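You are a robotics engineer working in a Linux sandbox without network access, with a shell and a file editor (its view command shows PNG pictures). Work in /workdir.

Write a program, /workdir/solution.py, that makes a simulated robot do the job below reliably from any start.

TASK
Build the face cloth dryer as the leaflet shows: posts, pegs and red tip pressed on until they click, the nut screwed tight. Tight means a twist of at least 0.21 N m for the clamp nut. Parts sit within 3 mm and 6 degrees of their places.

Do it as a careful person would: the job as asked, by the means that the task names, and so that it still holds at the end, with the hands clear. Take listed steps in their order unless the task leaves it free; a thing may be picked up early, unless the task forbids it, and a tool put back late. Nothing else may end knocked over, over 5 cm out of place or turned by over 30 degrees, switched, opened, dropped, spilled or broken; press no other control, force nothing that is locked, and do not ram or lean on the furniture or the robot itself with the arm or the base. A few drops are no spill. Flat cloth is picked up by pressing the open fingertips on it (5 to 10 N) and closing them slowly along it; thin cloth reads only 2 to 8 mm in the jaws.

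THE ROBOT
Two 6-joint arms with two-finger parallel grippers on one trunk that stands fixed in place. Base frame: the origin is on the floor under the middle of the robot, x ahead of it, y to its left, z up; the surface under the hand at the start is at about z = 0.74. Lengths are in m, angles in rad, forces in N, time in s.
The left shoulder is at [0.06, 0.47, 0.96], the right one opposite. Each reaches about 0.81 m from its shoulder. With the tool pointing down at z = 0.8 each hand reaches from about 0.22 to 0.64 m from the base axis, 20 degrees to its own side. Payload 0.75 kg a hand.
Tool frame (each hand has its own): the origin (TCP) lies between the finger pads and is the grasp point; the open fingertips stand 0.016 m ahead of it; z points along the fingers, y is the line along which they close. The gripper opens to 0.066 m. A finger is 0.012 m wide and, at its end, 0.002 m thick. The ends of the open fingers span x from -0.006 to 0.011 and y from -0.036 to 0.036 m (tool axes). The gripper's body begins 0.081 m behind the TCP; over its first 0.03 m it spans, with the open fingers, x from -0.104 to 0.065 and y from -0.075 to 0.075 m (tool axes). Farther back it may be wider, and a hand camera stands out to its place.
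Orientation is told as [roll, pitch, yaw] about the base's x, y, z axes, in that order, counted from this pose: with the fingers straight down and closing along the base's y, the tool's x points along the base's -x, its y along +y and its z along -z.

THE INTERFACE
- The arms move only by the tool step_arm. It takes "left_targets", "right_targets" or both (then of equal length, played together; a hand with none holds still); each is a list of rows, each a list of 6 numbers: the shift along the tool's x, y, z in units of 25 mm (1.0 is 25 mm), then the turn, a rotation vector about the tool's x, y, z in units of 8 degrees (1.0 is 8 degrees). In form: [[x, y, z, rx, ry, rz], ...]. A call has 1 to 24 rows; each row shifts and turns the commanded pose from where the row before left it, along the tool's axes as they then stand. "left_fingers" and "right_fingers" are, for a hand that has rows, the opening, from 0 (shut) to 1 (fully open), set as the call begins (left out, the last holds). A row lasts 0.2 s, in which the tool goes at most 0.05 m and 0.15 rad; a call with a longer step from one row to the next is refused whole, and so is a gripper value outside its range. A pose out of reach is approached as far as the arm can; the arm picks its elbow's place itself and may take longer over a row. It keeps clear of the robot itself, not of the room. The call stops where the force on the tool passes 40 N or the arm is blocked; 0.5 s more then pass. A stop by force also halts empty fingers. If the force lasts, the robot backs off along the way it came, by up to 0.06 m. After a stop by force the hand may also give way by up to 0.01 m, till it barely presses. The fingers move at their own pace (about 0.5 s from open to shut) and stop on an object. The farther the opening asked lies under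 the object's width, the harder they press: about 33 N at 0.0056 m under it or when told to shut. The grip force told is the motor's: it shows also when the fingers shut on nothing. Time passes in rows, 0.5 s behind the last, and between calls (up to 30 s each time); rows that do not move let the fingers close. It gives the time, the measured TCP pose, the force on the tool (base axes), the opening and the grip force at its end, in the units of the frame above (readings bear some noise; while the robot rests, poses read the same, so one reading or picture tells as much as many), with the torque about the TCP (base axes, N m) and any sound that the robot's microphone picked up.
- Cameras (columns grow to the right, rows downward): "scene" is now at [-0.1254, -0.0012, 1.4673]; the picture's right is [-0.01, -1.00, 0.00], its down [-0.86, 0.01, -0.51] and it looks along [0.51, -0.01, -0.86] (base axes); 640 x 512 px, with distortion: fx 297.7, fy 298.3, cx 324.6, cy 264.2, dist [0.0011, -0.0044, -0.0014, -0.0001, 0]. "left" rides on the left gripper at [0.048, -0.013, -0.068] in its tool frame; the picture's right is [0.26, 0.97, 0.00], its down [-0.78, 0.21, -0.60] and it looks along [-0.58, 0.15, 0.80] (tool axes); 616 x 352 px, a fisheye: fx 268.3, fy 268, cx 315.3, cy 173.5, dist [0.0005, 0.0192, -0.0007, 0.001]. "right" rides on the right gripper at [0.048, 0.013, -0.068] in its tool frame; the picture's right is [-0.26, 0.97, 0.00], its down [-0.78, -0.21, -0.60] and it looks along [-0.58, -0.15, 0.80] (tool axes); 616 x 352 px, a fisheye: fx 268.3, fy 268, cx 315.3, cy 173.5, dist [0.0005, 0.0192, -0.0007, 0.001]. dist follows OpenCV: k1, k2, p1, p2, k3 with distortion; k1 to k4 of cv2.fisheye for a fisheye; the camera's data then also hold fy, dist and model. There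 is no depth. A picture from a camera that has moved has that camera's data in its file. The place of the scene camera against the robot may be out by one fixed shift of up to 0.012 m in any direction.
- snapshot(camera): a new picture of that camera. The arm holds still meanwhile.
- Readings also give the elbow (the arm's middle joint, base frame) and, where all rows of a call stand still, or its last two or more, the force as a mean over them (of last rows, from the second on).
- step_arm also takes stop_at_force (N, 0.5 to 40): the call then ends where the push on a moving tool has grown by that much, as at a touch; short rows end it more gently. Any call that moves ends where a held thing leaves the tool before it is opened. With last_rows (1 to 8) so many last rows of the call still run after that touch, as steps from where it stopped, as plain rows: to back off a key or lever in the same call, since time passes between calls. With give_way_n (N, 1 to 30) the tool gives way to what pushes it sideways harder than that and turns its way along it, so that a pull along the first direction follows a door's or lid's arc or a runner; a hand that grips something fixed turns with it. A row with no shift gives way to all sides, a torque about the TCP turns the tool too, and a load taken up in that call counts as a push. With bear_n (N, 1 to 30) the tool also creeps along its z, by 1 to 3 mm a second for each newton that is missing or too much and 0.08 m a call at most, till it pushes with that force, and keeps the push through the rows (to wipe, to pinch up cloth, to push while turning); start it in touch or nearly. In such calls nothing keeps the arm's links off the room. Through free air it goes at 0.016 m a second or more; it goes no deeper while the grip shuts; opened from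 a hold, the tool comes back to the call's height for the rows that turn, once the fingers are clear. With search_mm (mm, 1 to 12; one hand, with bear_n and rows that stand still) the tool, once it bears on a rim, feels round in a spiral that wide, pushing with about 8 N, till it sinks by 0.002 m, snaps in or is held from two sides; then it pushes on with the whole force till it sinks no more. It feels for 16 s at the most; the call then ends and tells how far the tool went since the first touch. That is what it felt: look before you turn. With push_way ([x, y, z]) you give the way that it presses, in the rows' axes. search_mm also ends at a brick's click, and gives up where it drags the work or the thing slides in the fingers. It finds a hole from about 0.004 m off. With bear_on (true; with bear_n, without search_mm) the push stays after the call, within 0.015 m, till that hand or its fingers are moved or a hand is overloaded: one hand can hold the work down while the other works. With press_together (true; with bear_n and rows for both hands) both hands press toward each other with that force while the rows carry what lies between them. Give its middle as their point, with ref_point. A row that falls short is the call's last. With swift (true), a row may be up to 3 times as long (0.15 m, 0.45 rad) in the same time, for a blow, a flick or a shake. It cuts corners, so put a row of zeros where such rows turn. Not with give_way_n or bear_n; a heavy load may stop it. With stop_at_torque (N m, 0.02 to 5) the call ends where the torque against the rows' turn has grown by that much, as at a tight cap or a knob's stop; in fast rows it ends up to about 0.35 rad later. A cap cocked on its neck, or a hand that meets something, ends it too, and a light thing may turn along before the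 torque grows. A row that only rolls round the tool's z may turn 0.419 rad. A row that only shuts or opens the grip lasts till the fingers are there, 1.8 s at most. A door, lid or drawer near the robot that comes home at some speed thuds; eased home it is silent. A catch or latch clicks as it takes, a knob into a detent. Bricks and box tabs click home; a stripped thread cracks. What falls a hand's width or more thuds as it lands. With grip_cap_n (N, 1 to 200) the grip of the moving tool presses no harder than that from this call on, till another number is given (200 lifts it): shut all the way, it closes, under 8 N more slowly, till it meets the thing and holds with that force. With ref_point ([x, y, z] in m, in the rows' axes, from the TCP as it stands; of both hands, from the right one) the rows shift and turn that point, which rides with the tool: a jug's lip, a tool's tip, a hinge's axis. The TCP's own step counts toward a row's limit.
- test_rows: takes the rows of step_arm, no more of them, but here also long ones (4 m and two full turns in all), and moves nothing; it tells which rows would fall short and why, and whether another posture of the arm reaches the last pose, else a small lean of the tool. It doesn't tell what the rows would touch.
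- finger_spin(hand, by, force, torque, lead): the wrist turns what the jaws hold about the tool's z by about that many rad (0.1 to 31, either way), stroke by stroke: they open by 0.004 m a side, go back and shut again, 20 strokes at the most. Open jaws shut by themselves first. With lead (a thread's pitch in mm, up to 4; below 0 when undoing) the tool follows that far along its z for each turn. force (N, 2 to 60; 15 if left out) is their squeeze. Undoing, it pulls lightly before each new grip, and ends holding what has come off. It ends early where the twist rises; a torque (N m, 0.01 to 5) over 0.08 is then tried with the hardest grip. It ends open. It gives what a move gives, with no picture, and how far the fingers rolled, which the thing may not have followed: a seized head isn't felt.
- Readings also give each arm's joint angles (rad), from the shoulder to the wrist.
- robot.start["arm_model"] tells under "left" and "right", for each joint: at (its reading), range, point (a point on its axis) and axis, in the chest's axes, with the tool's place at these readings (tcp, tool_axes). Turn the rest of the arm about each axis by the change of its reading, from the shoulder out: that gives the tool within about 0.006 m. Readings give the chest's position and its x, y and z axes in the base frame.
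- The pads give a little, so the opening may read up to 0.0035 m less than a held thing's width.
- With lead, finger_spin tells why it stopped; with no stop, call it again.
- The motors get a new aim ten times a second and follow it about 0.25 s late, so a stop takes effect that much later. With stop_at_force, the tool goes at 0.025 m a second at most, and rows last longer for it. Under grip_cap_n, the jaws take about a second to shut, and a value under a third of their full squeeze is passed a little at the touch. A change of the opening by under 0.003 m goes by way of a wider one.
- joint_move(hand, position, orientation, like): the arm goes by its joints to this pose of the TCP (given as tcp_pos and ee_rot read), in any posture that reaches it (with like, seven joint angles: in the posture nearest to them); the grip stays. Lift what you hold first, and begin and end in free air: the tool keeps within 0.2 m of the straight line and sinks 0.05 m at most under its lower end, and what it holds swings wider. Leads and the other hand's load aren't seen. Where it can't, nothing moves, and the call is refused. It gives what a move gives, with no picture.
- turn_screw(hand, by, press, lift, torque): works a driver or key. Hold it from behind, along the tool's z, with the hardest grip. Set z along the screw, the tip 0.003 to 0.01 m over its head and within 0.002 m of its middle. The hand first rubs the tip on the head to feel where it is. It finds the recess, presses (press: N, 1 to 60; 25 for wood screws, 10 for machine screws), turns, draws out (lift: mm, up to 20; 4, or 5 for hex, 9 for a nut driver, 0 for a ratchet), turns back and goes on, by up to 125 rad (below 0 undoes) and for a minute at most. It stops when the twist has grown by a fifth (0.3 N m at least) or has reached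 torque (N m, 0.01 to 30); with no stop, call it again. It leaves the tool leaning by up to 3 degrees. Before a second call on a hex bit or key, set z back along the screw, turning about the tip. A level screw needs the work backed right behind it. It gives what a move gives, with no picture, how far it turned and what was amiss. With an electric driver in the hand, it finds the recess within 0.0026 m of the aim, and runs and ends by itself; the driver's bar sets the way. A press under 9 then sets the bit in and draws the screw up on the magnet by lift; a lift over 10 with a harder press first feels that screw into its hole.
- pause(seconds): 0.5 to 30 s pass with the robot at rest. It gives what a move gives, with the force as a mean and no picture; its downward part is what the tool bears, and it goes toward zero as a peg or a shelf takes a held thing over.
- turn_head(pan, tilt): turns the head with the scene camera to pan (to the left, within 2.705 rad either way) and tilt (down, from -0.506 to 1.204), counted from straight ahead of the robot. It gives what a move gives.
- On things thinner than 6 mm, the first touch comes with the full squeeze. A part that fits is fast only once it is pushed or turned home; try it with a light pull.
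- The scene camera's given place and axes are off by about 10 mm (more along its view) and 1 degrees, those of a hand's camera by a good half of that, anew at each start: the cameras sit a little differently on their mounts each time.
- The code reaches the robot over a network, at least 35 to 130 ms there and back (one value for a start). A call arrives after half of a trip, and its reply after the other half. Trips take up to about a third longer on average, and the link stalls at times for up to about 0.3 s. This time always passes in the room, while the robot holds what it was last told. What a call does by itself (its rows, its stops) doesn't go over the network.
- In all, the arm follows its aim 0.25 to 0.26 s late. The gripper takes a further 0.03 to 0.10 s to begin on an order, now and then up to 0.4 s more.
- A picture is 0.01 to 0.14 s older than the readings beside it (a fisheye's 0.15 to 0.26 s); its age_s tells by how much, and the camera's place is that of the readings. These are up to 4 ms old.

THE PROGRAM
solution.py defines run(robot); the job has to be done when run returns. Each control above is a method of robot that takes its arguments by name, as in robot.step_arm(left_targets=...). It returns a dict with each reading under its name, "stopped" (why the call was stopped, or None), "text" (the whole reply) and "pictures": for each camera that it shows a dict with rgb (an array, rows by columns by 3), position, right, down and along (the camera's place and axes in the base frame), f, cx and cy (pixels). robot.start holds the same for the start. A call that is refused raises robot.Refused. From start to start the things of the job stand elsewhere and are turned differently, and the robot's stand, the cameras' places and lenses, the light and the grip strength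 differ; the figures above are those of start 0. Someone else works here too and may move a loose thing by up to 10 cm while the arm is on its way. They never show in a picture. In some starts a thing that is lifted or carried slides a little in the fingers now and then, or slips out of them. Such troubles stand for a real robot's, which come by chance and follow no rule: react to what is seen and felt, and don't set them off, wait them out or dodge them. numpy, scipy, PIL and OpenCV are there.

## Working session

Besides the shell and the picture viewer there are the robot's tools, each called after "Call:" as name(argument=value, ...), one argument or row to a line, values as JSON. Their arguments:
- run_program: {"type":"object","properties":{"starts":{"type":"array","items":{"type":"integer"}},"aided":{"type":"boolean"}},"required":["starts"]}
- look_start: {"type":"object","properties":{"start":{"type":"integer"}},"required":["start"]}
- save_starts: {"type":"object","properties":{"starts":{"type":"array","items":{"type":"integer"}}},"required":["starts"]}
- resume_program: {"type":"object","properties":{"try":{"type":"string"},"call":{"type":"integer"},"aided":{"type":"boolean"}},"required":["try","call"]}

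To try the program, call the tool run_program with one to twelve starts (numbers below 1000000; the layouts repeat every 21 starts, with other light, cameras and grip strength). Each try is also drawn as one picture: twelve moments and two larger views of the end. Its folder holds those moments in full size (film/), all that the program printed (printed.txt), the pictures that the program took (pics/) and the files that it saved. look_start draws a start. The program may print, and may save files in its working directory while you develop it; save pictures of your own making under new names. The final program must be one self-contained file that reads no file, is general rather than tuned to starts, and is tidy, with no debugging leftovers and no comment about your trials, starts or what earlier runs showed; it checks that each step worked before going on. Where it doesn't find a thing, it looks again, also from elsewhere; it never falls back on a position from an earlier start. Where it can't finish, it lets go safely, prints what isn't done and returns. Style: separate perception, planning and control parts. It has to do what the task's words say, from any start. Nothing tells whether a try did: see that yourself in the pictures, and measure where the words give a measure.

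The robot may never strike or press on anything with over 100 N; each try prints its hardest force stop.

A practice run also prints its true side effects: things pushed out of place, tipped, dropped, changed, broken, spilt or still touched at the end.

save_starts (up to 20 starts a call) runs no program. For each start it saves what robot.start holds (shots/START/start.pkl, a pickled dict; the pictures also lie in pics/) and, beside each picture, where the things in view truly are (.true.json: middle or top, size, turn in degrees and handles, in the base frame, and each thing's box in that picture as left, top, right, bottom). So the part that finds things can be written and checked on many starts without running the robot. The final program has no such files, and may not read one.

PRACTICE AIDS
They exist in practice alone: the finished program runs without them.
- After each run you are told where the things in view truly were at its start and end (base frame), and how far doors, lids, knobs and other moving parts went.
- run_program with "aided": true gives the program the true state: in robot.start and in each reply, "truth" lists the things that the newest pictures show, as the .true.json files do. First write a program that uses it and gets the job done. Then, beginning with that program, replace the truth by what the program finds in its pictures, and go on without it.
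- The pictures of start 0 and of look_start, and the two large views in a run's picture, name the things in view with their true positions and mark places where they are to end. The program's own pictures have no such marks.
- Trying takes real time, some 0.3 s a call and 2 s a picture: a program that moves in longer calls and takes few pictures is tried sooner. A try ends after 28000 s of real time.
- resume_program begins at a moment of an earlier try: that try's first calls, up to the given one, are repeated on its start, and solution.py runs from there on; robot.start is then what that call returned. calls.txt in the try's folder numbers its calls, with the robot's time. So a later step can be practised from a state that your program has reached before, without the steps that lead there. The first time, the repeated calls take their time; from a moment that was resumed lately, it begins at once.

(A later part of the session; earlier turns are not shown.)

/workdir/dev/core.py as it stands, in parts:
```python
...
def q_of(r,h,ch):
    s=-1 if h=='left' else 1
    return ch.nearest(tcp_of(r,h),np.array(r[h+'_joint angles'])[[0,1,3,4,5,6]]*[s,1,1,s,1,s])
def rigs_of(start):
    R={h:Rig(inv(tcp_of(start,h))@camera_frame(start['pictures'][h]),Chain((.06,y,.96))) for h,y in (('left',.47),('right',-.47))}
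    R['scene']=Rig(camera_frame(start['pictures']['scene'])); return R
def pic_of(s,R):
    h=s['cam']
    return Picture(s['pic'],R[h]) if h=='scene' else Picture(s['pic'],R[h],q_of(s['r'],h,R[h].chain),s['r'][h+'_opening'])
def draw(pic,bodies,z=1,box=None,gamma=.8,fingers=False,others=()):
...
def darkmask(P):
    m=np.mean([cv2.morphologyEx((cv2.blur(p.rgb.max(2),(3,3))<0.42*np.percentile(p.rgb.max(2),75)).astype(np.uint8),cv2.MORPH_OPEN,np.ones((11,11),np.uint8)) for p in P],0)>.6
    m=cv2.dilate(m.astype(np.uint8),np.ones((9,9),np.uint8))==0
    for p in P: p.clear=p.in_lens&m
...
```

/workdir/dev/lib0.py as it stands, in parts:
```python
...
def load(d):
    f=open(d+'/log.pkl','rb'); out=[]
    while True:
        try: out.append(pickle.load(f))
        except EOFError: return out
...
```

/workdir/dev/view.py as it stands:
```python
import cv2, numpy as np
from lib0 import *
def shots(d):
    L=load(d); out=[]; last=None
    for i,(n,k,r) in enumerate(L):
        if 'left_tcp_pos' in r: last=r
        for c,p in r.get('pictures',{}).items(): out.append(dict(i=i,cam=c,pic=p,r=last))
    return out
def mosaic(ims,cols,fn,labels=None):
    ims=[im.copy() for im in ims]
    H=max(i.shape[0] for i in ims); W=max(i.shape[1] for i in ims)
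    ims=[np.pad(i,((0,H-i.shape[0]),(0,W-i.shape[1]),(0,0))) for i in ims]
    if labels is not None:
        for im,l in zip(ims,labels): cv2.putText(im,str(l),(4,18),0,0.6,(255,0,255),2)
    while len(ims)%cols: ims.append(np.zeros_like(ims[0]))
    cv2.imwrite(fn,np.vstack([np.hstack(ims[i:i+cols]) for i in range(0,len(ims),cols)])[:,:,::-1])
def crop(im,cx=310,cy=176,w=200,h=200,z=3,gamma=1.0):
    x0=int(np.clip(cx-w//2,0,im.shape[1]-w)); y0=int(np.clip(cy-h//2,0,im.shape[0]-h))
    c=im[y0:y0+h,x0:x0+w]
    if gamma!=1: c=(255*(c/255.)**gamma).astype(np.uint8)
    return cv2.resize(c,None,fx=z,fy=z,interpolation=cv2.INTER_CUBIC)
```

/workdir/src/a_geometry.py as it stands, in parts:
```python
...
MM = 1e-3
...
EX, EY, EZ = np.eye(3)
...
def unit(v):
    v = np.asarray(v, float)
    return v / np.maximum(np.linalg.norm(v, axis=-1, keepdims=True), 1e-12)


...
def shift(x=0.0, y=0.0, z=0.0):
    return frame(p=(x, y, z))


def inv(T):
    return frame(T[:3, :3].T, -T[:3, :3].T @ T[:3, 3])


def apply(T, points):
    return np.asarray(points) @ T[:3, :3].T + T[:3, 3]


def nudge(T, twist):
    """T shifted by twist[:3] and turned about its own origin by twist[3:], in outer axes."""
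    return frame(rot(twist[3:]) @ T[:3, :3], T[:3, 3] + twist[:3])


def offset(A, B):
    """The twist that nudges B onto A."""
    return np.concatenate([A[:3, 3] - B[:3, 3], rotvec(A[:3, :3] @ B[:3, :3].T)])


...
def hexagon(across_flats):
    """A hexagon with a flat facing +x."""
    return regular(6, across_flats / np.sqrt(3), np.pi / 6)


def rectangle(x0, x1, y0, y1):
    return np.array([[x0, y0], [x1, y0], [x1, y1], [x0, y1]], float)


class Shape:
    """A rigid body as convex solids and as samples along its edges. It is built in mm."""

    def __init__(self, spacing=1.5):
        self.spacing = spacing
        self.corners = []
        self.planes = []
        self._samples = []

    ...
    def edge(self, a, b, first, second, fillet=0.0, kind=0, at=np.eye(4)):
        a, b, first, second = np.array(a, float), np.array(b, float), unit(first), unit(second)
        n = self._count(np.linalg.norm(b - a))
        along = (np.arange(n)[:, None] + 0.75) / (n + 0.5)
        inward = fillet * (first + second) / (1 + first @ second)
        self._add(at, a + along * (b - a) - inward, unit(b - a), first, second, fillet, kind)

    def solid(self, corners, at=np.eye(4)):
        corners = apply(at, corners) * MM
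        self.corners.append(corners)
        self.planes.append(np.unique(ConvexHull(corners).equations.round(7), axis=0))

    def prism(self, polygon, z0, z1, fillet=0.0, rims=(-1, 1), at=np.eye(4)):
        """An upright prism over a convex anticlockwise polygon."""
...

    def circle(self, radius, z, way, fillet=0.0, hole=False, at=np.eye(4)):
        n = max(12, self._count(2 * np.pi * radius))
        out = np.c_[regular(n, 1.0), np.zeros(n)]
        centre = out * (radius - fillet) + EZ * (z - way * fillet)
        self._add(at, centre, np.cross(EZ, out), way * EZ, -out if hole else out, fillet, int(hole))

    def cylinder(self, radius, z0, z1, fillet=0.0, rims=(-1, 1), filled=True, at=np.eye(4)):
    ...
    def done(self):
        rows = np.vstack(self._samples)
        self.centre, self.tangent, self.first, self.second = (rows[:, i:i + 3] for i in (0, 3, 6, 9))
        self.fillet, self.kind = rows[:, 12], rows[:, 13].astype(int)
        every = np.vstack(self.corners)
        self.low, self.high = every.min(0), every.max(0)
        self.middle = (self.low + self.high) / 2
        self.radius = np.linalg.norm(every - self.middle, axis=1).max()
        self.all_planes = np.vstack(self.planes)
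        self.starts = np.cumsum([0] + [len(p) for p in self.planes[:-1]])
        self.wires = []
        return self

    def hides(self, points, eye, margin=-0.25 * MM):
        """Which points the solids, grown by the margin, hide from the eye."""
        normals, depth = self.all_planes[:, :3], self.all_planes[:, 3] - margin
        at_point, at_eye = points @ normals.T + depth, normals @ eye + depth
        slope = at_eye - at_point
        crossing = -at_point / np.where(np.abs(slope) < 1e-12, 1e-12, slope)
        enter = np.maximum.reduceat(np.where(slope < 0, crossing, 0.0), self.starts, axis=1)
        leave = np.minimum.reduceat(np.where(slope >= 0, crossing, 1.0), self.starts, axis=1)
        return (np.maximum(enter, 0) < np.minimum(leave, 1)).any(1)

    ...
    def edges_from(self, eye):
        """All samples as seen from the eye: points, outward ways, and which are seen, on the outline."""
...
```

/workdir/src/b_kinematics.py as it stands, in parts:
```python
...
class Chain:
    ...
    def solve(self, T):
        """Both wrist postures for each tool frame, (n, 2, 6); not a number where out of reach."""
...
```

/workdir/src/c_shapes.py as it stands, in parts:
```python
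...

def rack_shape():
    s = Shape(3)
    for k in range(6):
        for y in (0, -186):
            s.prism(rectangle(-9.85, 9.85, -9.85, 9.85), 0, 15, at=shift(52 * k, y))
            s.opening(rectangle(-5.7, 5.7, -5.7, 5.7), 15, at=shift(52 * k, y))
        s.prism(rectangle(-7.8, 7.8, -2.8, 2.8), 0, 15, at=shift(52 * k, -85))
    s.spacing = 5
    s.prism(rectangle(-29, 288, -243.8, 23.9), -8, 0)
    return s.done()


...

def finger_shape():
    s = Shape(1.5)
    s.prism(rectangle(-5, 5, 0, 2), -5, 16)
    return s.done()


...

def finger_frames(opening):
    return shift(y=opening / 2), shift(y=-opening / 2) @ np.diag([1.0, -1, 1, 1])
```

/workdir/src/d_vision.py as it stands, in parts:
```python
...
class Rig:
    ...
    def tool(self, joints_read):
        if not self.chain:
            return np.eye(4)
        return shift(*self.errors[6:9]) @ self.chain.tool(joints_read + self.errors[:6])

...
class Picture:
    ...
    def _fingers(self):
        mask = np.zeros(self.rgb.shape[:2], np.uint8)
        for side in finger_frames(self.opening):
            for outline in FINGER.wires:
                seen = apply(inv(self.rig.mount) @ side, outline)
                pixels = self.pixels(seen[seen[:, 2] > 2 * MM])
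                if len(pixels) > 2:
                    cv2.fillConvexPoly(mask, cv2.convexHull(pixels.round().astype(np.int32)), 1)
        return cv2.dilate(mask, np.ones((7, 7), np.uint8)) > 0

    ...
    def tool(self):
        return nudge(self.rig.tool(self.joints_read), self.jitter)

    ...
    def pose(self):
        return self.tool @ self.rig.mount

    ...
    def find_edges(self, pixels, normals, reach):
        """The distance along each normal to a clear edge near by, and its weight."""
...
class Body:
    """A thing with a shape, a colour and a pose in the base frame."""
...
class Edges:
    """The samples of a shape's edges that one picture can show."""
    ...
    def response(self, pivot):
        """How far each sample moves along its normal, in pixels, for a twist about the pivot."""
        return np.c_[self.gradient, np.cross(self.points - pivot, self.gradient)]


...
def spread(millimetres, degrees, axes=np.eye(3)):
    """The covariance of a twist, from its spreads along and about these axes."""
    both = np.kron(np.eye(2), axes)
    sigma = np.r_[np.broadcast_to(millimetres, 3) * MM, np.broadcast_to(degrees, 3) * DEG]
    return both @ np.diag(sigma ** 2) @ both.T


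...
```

View /workdir/v/a.png

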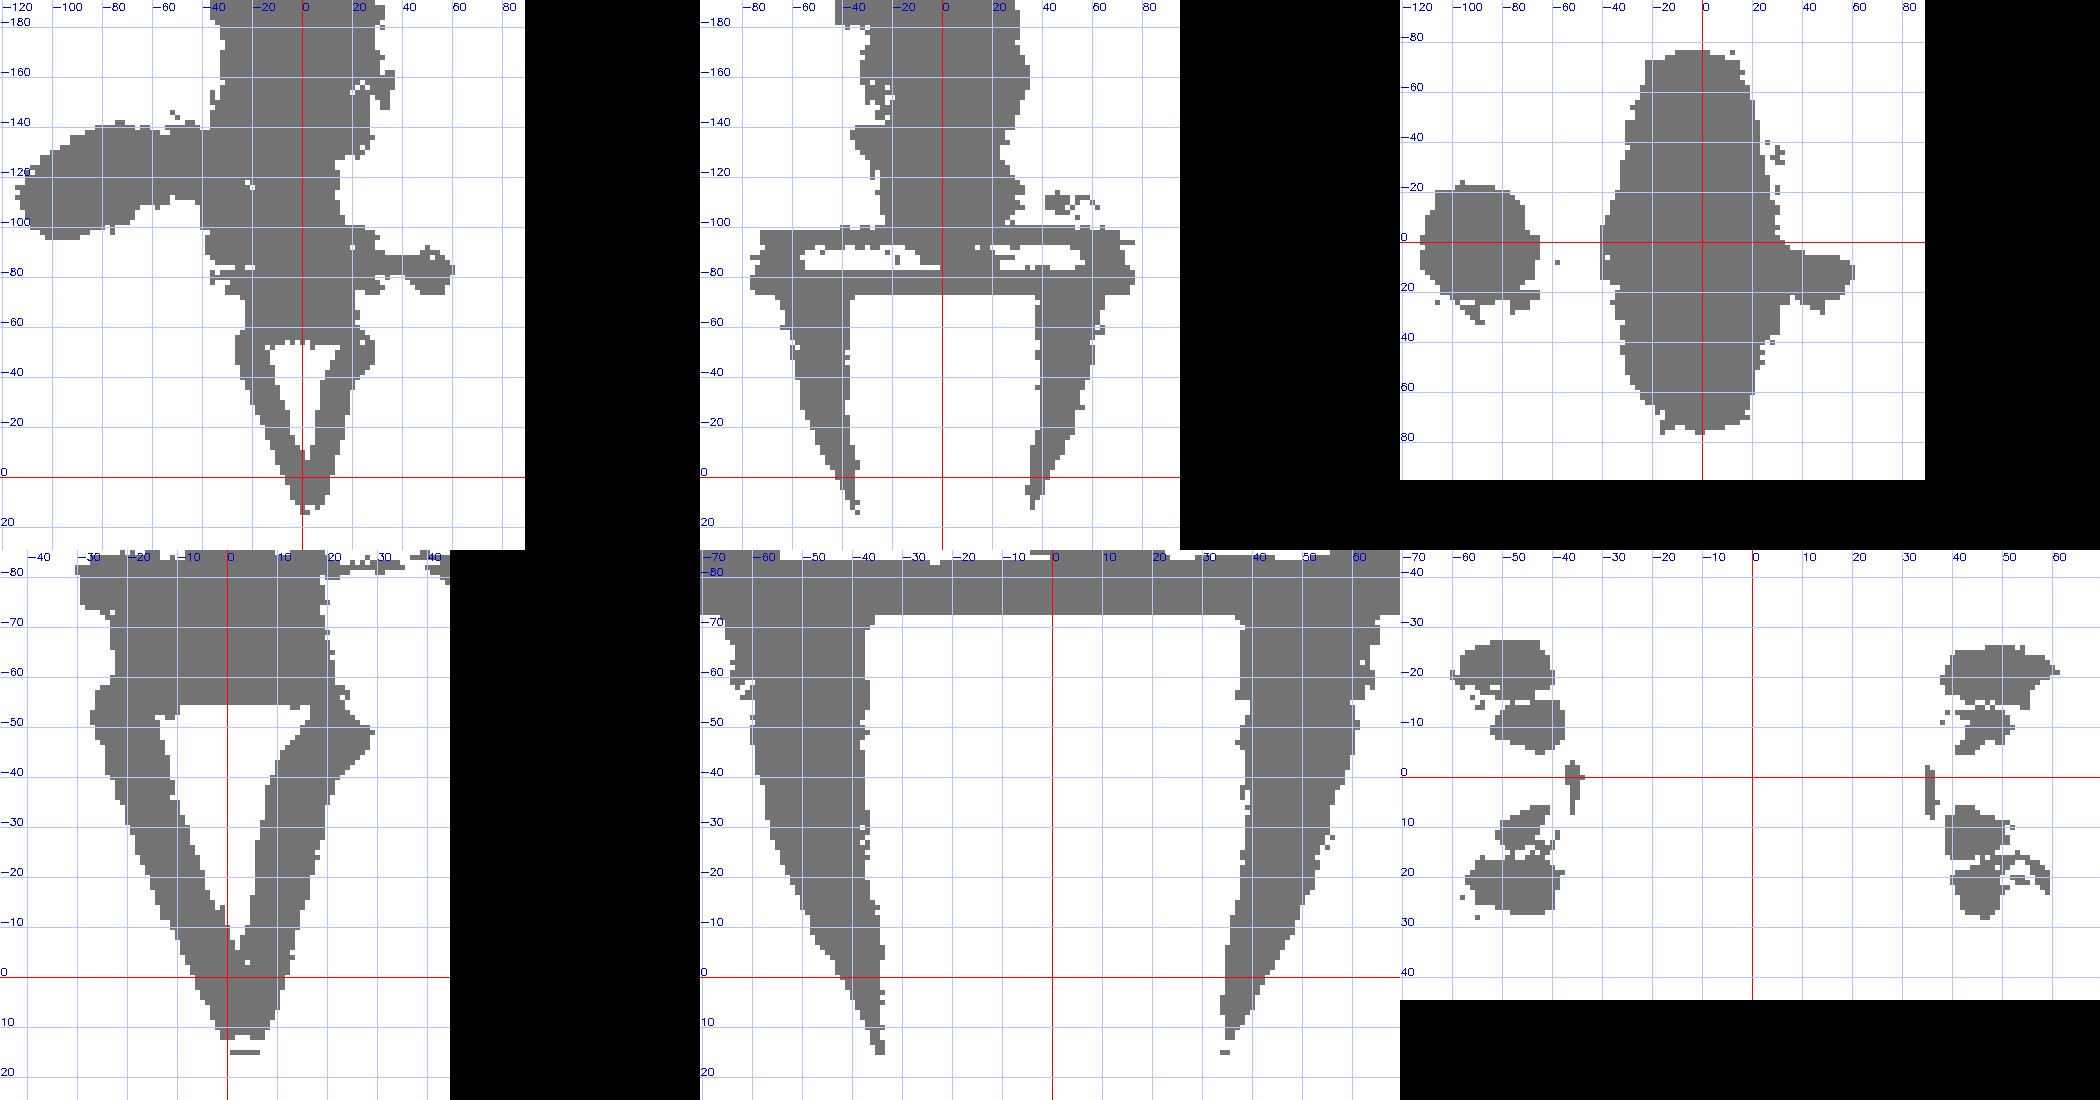

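```bash
cd /workdir && python - <<'EOF'
s=open('src/a_geometry.py').read()
s=s.replace('''    def circle(self, radius, z''','''    def loft(self, sections, at=np.eye(4)):
        """A tapering bar through level rectangles (z, x0, x1, y0, y1), with the edges of its first end."""
        rings = [np.c_[rectangle(*section[1:]), np.full(4, section[0])] for section in sections]
        sides = np.array([-EY, EX, EY, -EX])
        for a, b in zip(rings, rings[1:]):
            faces = unit(np.cross(np.roll(a, -1, 0) - a, b - a))
            faces *= np.sign((faces * sides).sum(1, keepdims=True))
            for i in range(4):
                self.edge(a[i], b[i], faces[i - 1], faces[i], at=at)
                if a is rings[0]:
                    self.edge(a[i], a[(i + 1) % 4], EZ * np.sign(a[0, 2] - b[0, 2]), faces[i], at=at)
            self.solid(np.vstack([a, b]), at)

    def block(self, x0, x1, y0, y1, z0, z1):
        self.solid([[*p, z] for p in rectangle(x0, x1, y0, y1) for z in (z0, z1)])

    def circle(self, radius, z''')
s=s.replace("""        self.wires = []
""","")
s=s.replace("""    def hides(self, points""","""    def skins(self, spacing):
        \"\"\"For each solid, points about this far apart all over its surface.\"\"\"
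        skins = []
        for corners, planes in zip(self.corners, self.planes):
            points = []
            for a, b, c in corners[ConvexHull(corners).simplices]:
                n = int(max(np.linalg.norm([b - a, c - b, a - c], axis=1)) / spacing * 2) + 1
                u, v = np.array([(i, j) for i in range(n + 1) for j in range(n + 1 - i)]).T / n
                points.append(a + u[:, None] * (b - a) + v[:, None] * (c - a))
            points = np.vstack(points)
            on_faces = (points @ planes[:, :3].T + planes[:, 3] > -1e-6).sum(1)
            skins.append(thinned(points[np.argsort(-on_faces, kind="stable")], 0.8 * spacing))
        return skins

    def hides(self, points""")
s=s.replace('''class Shape:''','''def thinned(points, spacing):
    """The points in their order, without those that lie too near an earlier one."""
    tree, free = cKDTree(points), np.ones(len(points), bool)
    kept = []
    for i in range(len(points)):
        if free[i]:
            kept.append(i)
            free[tree.query_ball_point(points[i], spacing)] = False
    return points[kept]


class Shape:''')
open('src/a_geometry.py','w').write(s)
s=open('src/c_shapes.py').read()
i=s.index('def finger_shape'); j=s.index('def finger_frames')
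s=s[:i]+'''def finger_shape(zt=16, a0=-1.5, a1=6.5, a2=0, a3=2, b0=-6.5, b1=11, b2=1, b3=8.5, c0=-15, c1=16, c2=4, c3=19, d0=-21, d1=19.5, d2=5, d3=23):
    s = Shape(1.0)
    s.loft([(zt, a0, a1, a2, a3), (0, b0, b1, b2, b3), (-16, c0, c1, c2, c3), (-31, d0, d1, d2, d3)])
    return s.done()


FINGER = finger_shape()
FINGER_SKINS = FINGER.skins(3 * MM)


'''+s[j:]
s=s.replace('def rack_shape','''def nut_shape(r=16, h=12, hole=4):
    s = Shape(1.2)
    s.cylinder(r, 0, h)
    s.circle(hole, h, 1, hole=True)
    return s.done()


def tip_shape(r=8, h=16):
    s = Shape(1.0)
    s.cylinder(r, 0, h, 0.6)
    return s.done()


def arm_shape(h=10, w=10, tl=11, td=16, pr=3.1, ph=11, px=95.2, end=100.5, f=0.5):
    s = Shape(1.2)
    s.prism(rectangle(-tl / 2, tl / 2, -w / 2, w / 2), -td, 0, f, rims=(-1,))
    s.cylinder(pr, h, h + ph, 0.5, rims=(1,), at=shift(px))
    s.spacing = 2.5
    s.prism(rectangle(-tl / 2, end, -w / 2, w / 2), 0, h, f)
    return s.done()


def peg_shape(xb=16.4, top=28.5, L=64, w=10, jaw=4.45, to=7.6, ti=4.7, mi=2.5, ch=14, r=7.4):
    s = Shape(1.3)
    s.cylinder(r, 0, ch, 0.7)
    s.circle(3.3, 0, -1, hole=True)
    s.spacing = 1.8
    bottom, pivot = top - L, top - L / 2
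    waist = (jaw + to) / 2
    for side in (1, -1):
        tail, middle = sorted([side * ti, side * to]), sorted([side * mi, side * waist])
        s.loft([(top, *tail, -w / 2, w / 2), (pivot, *middle, -w / 2, w / 2)], at=shift(xb))
    s.loft([(bottom, -jaw, jaw, -w / 2, w / 2), (pivot, -waist, waist, -w / 2, w / 2)], at=shift(xb))
    return s.done()


def short_post_shape(lb=17, lt=16, af=13, body=19, f=0.5):
    s = Shape(1.5)
    s.prism(hexagon(af), 0, lb, f, rims=(-1,))
    s.prism(hexagon(af), 133 - lt, 133, f, rims=(1,))
    s.spacing = 2.5
    s.prism(hexagon(body), lb, 133 - lt, f)
    return s.done()


def threaded_post_shape(lb=17, zh=94.4, zt=126.4, af=14, r=4, body=19, f=0.5):
    s = Shape(1.5)
    s.prism(hexagon(13), 0, lb, f, rims=(-1,))
    s.prism(hexagon(af), zh, zt, f, rims=(1,))
    s.cylinder(r, zt, 162, 0.5, rims=(1,))
    s.spacing = 2.5
    s.prism(hexagon(body), lb, zh, f)
    return s.done()


def rack_shape''')
open('src/c_shapes.py','w').write(s)
s=open('src/d_vision.py').read()
s=s.replace('FINGER.wires','FINGER_SKINS')
open('src/d_vision.py','w').write(s)
EOF
cat >> dev/core.py <<'EOF'
def defaults(f):
    import inspect; return {k:float(v.default) for k,v in inspect.signature(f).parameters.items()}
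def dims(build,par,groups,free=None,iters=(3,2,1.5,1.2,1.2),psig=2.):
    """groups: list of dict(T=pose, obs=[(pic, A, B)], cov); the shape's pose in a picture is A@T@B"""
    par=dict(par); free=free or list(par); p0=dict(par); nf=len(free)
    for g in groups: g.setdefault('T0',g['T'])
    for rng in iters:
        sh=build(**par); alt=[]
        for k in free:
            for e in (0.02,-0.02,0.005,-0.005):
                s2=build(**{**par,k:par[k]+e})
                if len(s2.centre)==len(sh.centre): break
            alt.append((s2,e))
        Js=[];offs=[];ws=[]; N=nf+6*len(groups)
        for v,g in enumerate(groups):
            for pic,A,B,known,bl in g['obs']:
                T=A@g['T']@B; E=Edges(pic,sh,T,bl,known=known)
                if len(E)<5: continue
                off,w=pic.find_edges(E.pixels,E.normals,rng); J=np.zeros((len(E),N))
                J[:,nf+6*v:nf+6*v+6]=E.response((A@g['T'])[:3,3])@np.kron(np.eye(2),A[:3,:3]); eye=apply(inv(T),pic.pose[:3,3])
                for j,(s2,e) in enumerate(alt):
                    c=((apply(T,s2.edges_from(eye)[0][E.index])-E.points)*E.gradient).sum(1)/e; J[:,j]=np.where(np.abs(c)>30,0,c)
                Js.append(J);offs.append(off);ws.append(w)
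        J=np.vstack(Js);off=np.concatenate(offs);w=np.concatenate(ws); x=np.zeros(N)
        P=block_diag(np.eye(nf)/psig**2,*[np.linalg.inv(g['cov']) for g in groups]); d=np.r_[[par[k]-p0[k] for k in free],np.concatenate([offset(g['T'],g['T0']) for g in groups])]
        for it in range(6):
            r=off-J@x; ww=w/(1+(r/(rng*.35))**2); H=J.T@(J*ww[:,None])+P; x=np.linalg.solve(H,J.T@(ww*off)-P@d)
        for j,k in enumerate(free): par[k]+=x[j]
        for v,g in enumerate(groups): g['T']=nudge(g['T'],x[nf+6*v:nf+6*v+6])
    sd=np.sqrt(np.diag(np.linalg.inv(H)))*0.4
    print(build.__name__,', '.join('%s=%.2f'%(k,par[k])+('(%.1f)'%sd[j] if sd[j]>.15 else '') for j,k in enumerate(free)),'| mad %.2f'%np.median(np.abs(r[w>.5])))
    return par
def rigs0(start):
    R=rigs_of(start)
    for h,(e,w) in pickle.load(open('/workdir/dev/rig0.pkl','rb')).items(): R[h].errors=e; R[h].white=w
    return R
EOF
cd dev; cat > t14.py <<'EOF'
from core import *
S=shots('../runs/007_start0'); R=rigs0(S[0]['r']); I=np.eye(4)
G=[]
for h in ('left','right'):
    P=[pic_of(s,R) for s in S[4:] if s['cam']==h]+[pic_of(s,R) for s in shots('../runs/005_start0')[4::3] if s['cam']==h]
    G.append(dict(T=I,cov=spread(.1,[.03,.03,1]),obs=[(p,p.tool,f,p.in_lens,()) for p in P for f in finger_frames(p.opening)],P=P))
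    print([p.opening for p in P[:4]])
S=shots('../runs/009_start0'); PL=[pic_of(s,R) for s in S[3:17]]; darkmask(PL)
for i in list(range(17,27))+list(range(28,38)):
    p=pic_of(S[i],R); T=R['right'].tool(q_of(S[i]['r'],'right',R['right'].chain))
    G.append(dict(T=I,cov=spread(.4,.3),obs=[(p,T,f,PL[0].clear,()) for f in finger_frames(.0661)]))
par=dims(finger_shape,defaults(finger_shape),G,iters=(8,8,6,6,4,4,3,2,1.5,1.5),psig=1.5)
for g in G[:2]: print(offset(g['T'],I)*1000)
sh=finger_shape(**par); ims=[]
for g in G[:2]:
    for p in (g['P'][0],g['P'][2],g['P'][3]):
        p.clear=p.in_lens; ims.append(draw(p,[Body('f',sh,None,p.tool@g['T']@f) for f in finger_frames(p.opening)],gamma=.5))
mosaic(ims,3,'../v/a.png')
EOF
python t14.py
```

```text
[0.0661, 0.0439, 0.0222, 0.0]
[0.0661, 0.0441, 0.0222, 0.0]
finger_shape zt=16.64, a0=-1.57, a1=8.28, a2=0.07, a3=1.43, b0=-7.75, b1=11.52, b2=1.75, b3=8.90, c0=-13.71, c1=14.65, c2=3.46, c3=16.13, d0=-19.20, d1=17.62, d2=4.96, d3=22.78 | mad 0.22
[ 0.191  0.192  0.193 -0.083 -0.565  9.956]
[-0.227  0.154  0.103  0.238  0.127 -1.849]
```

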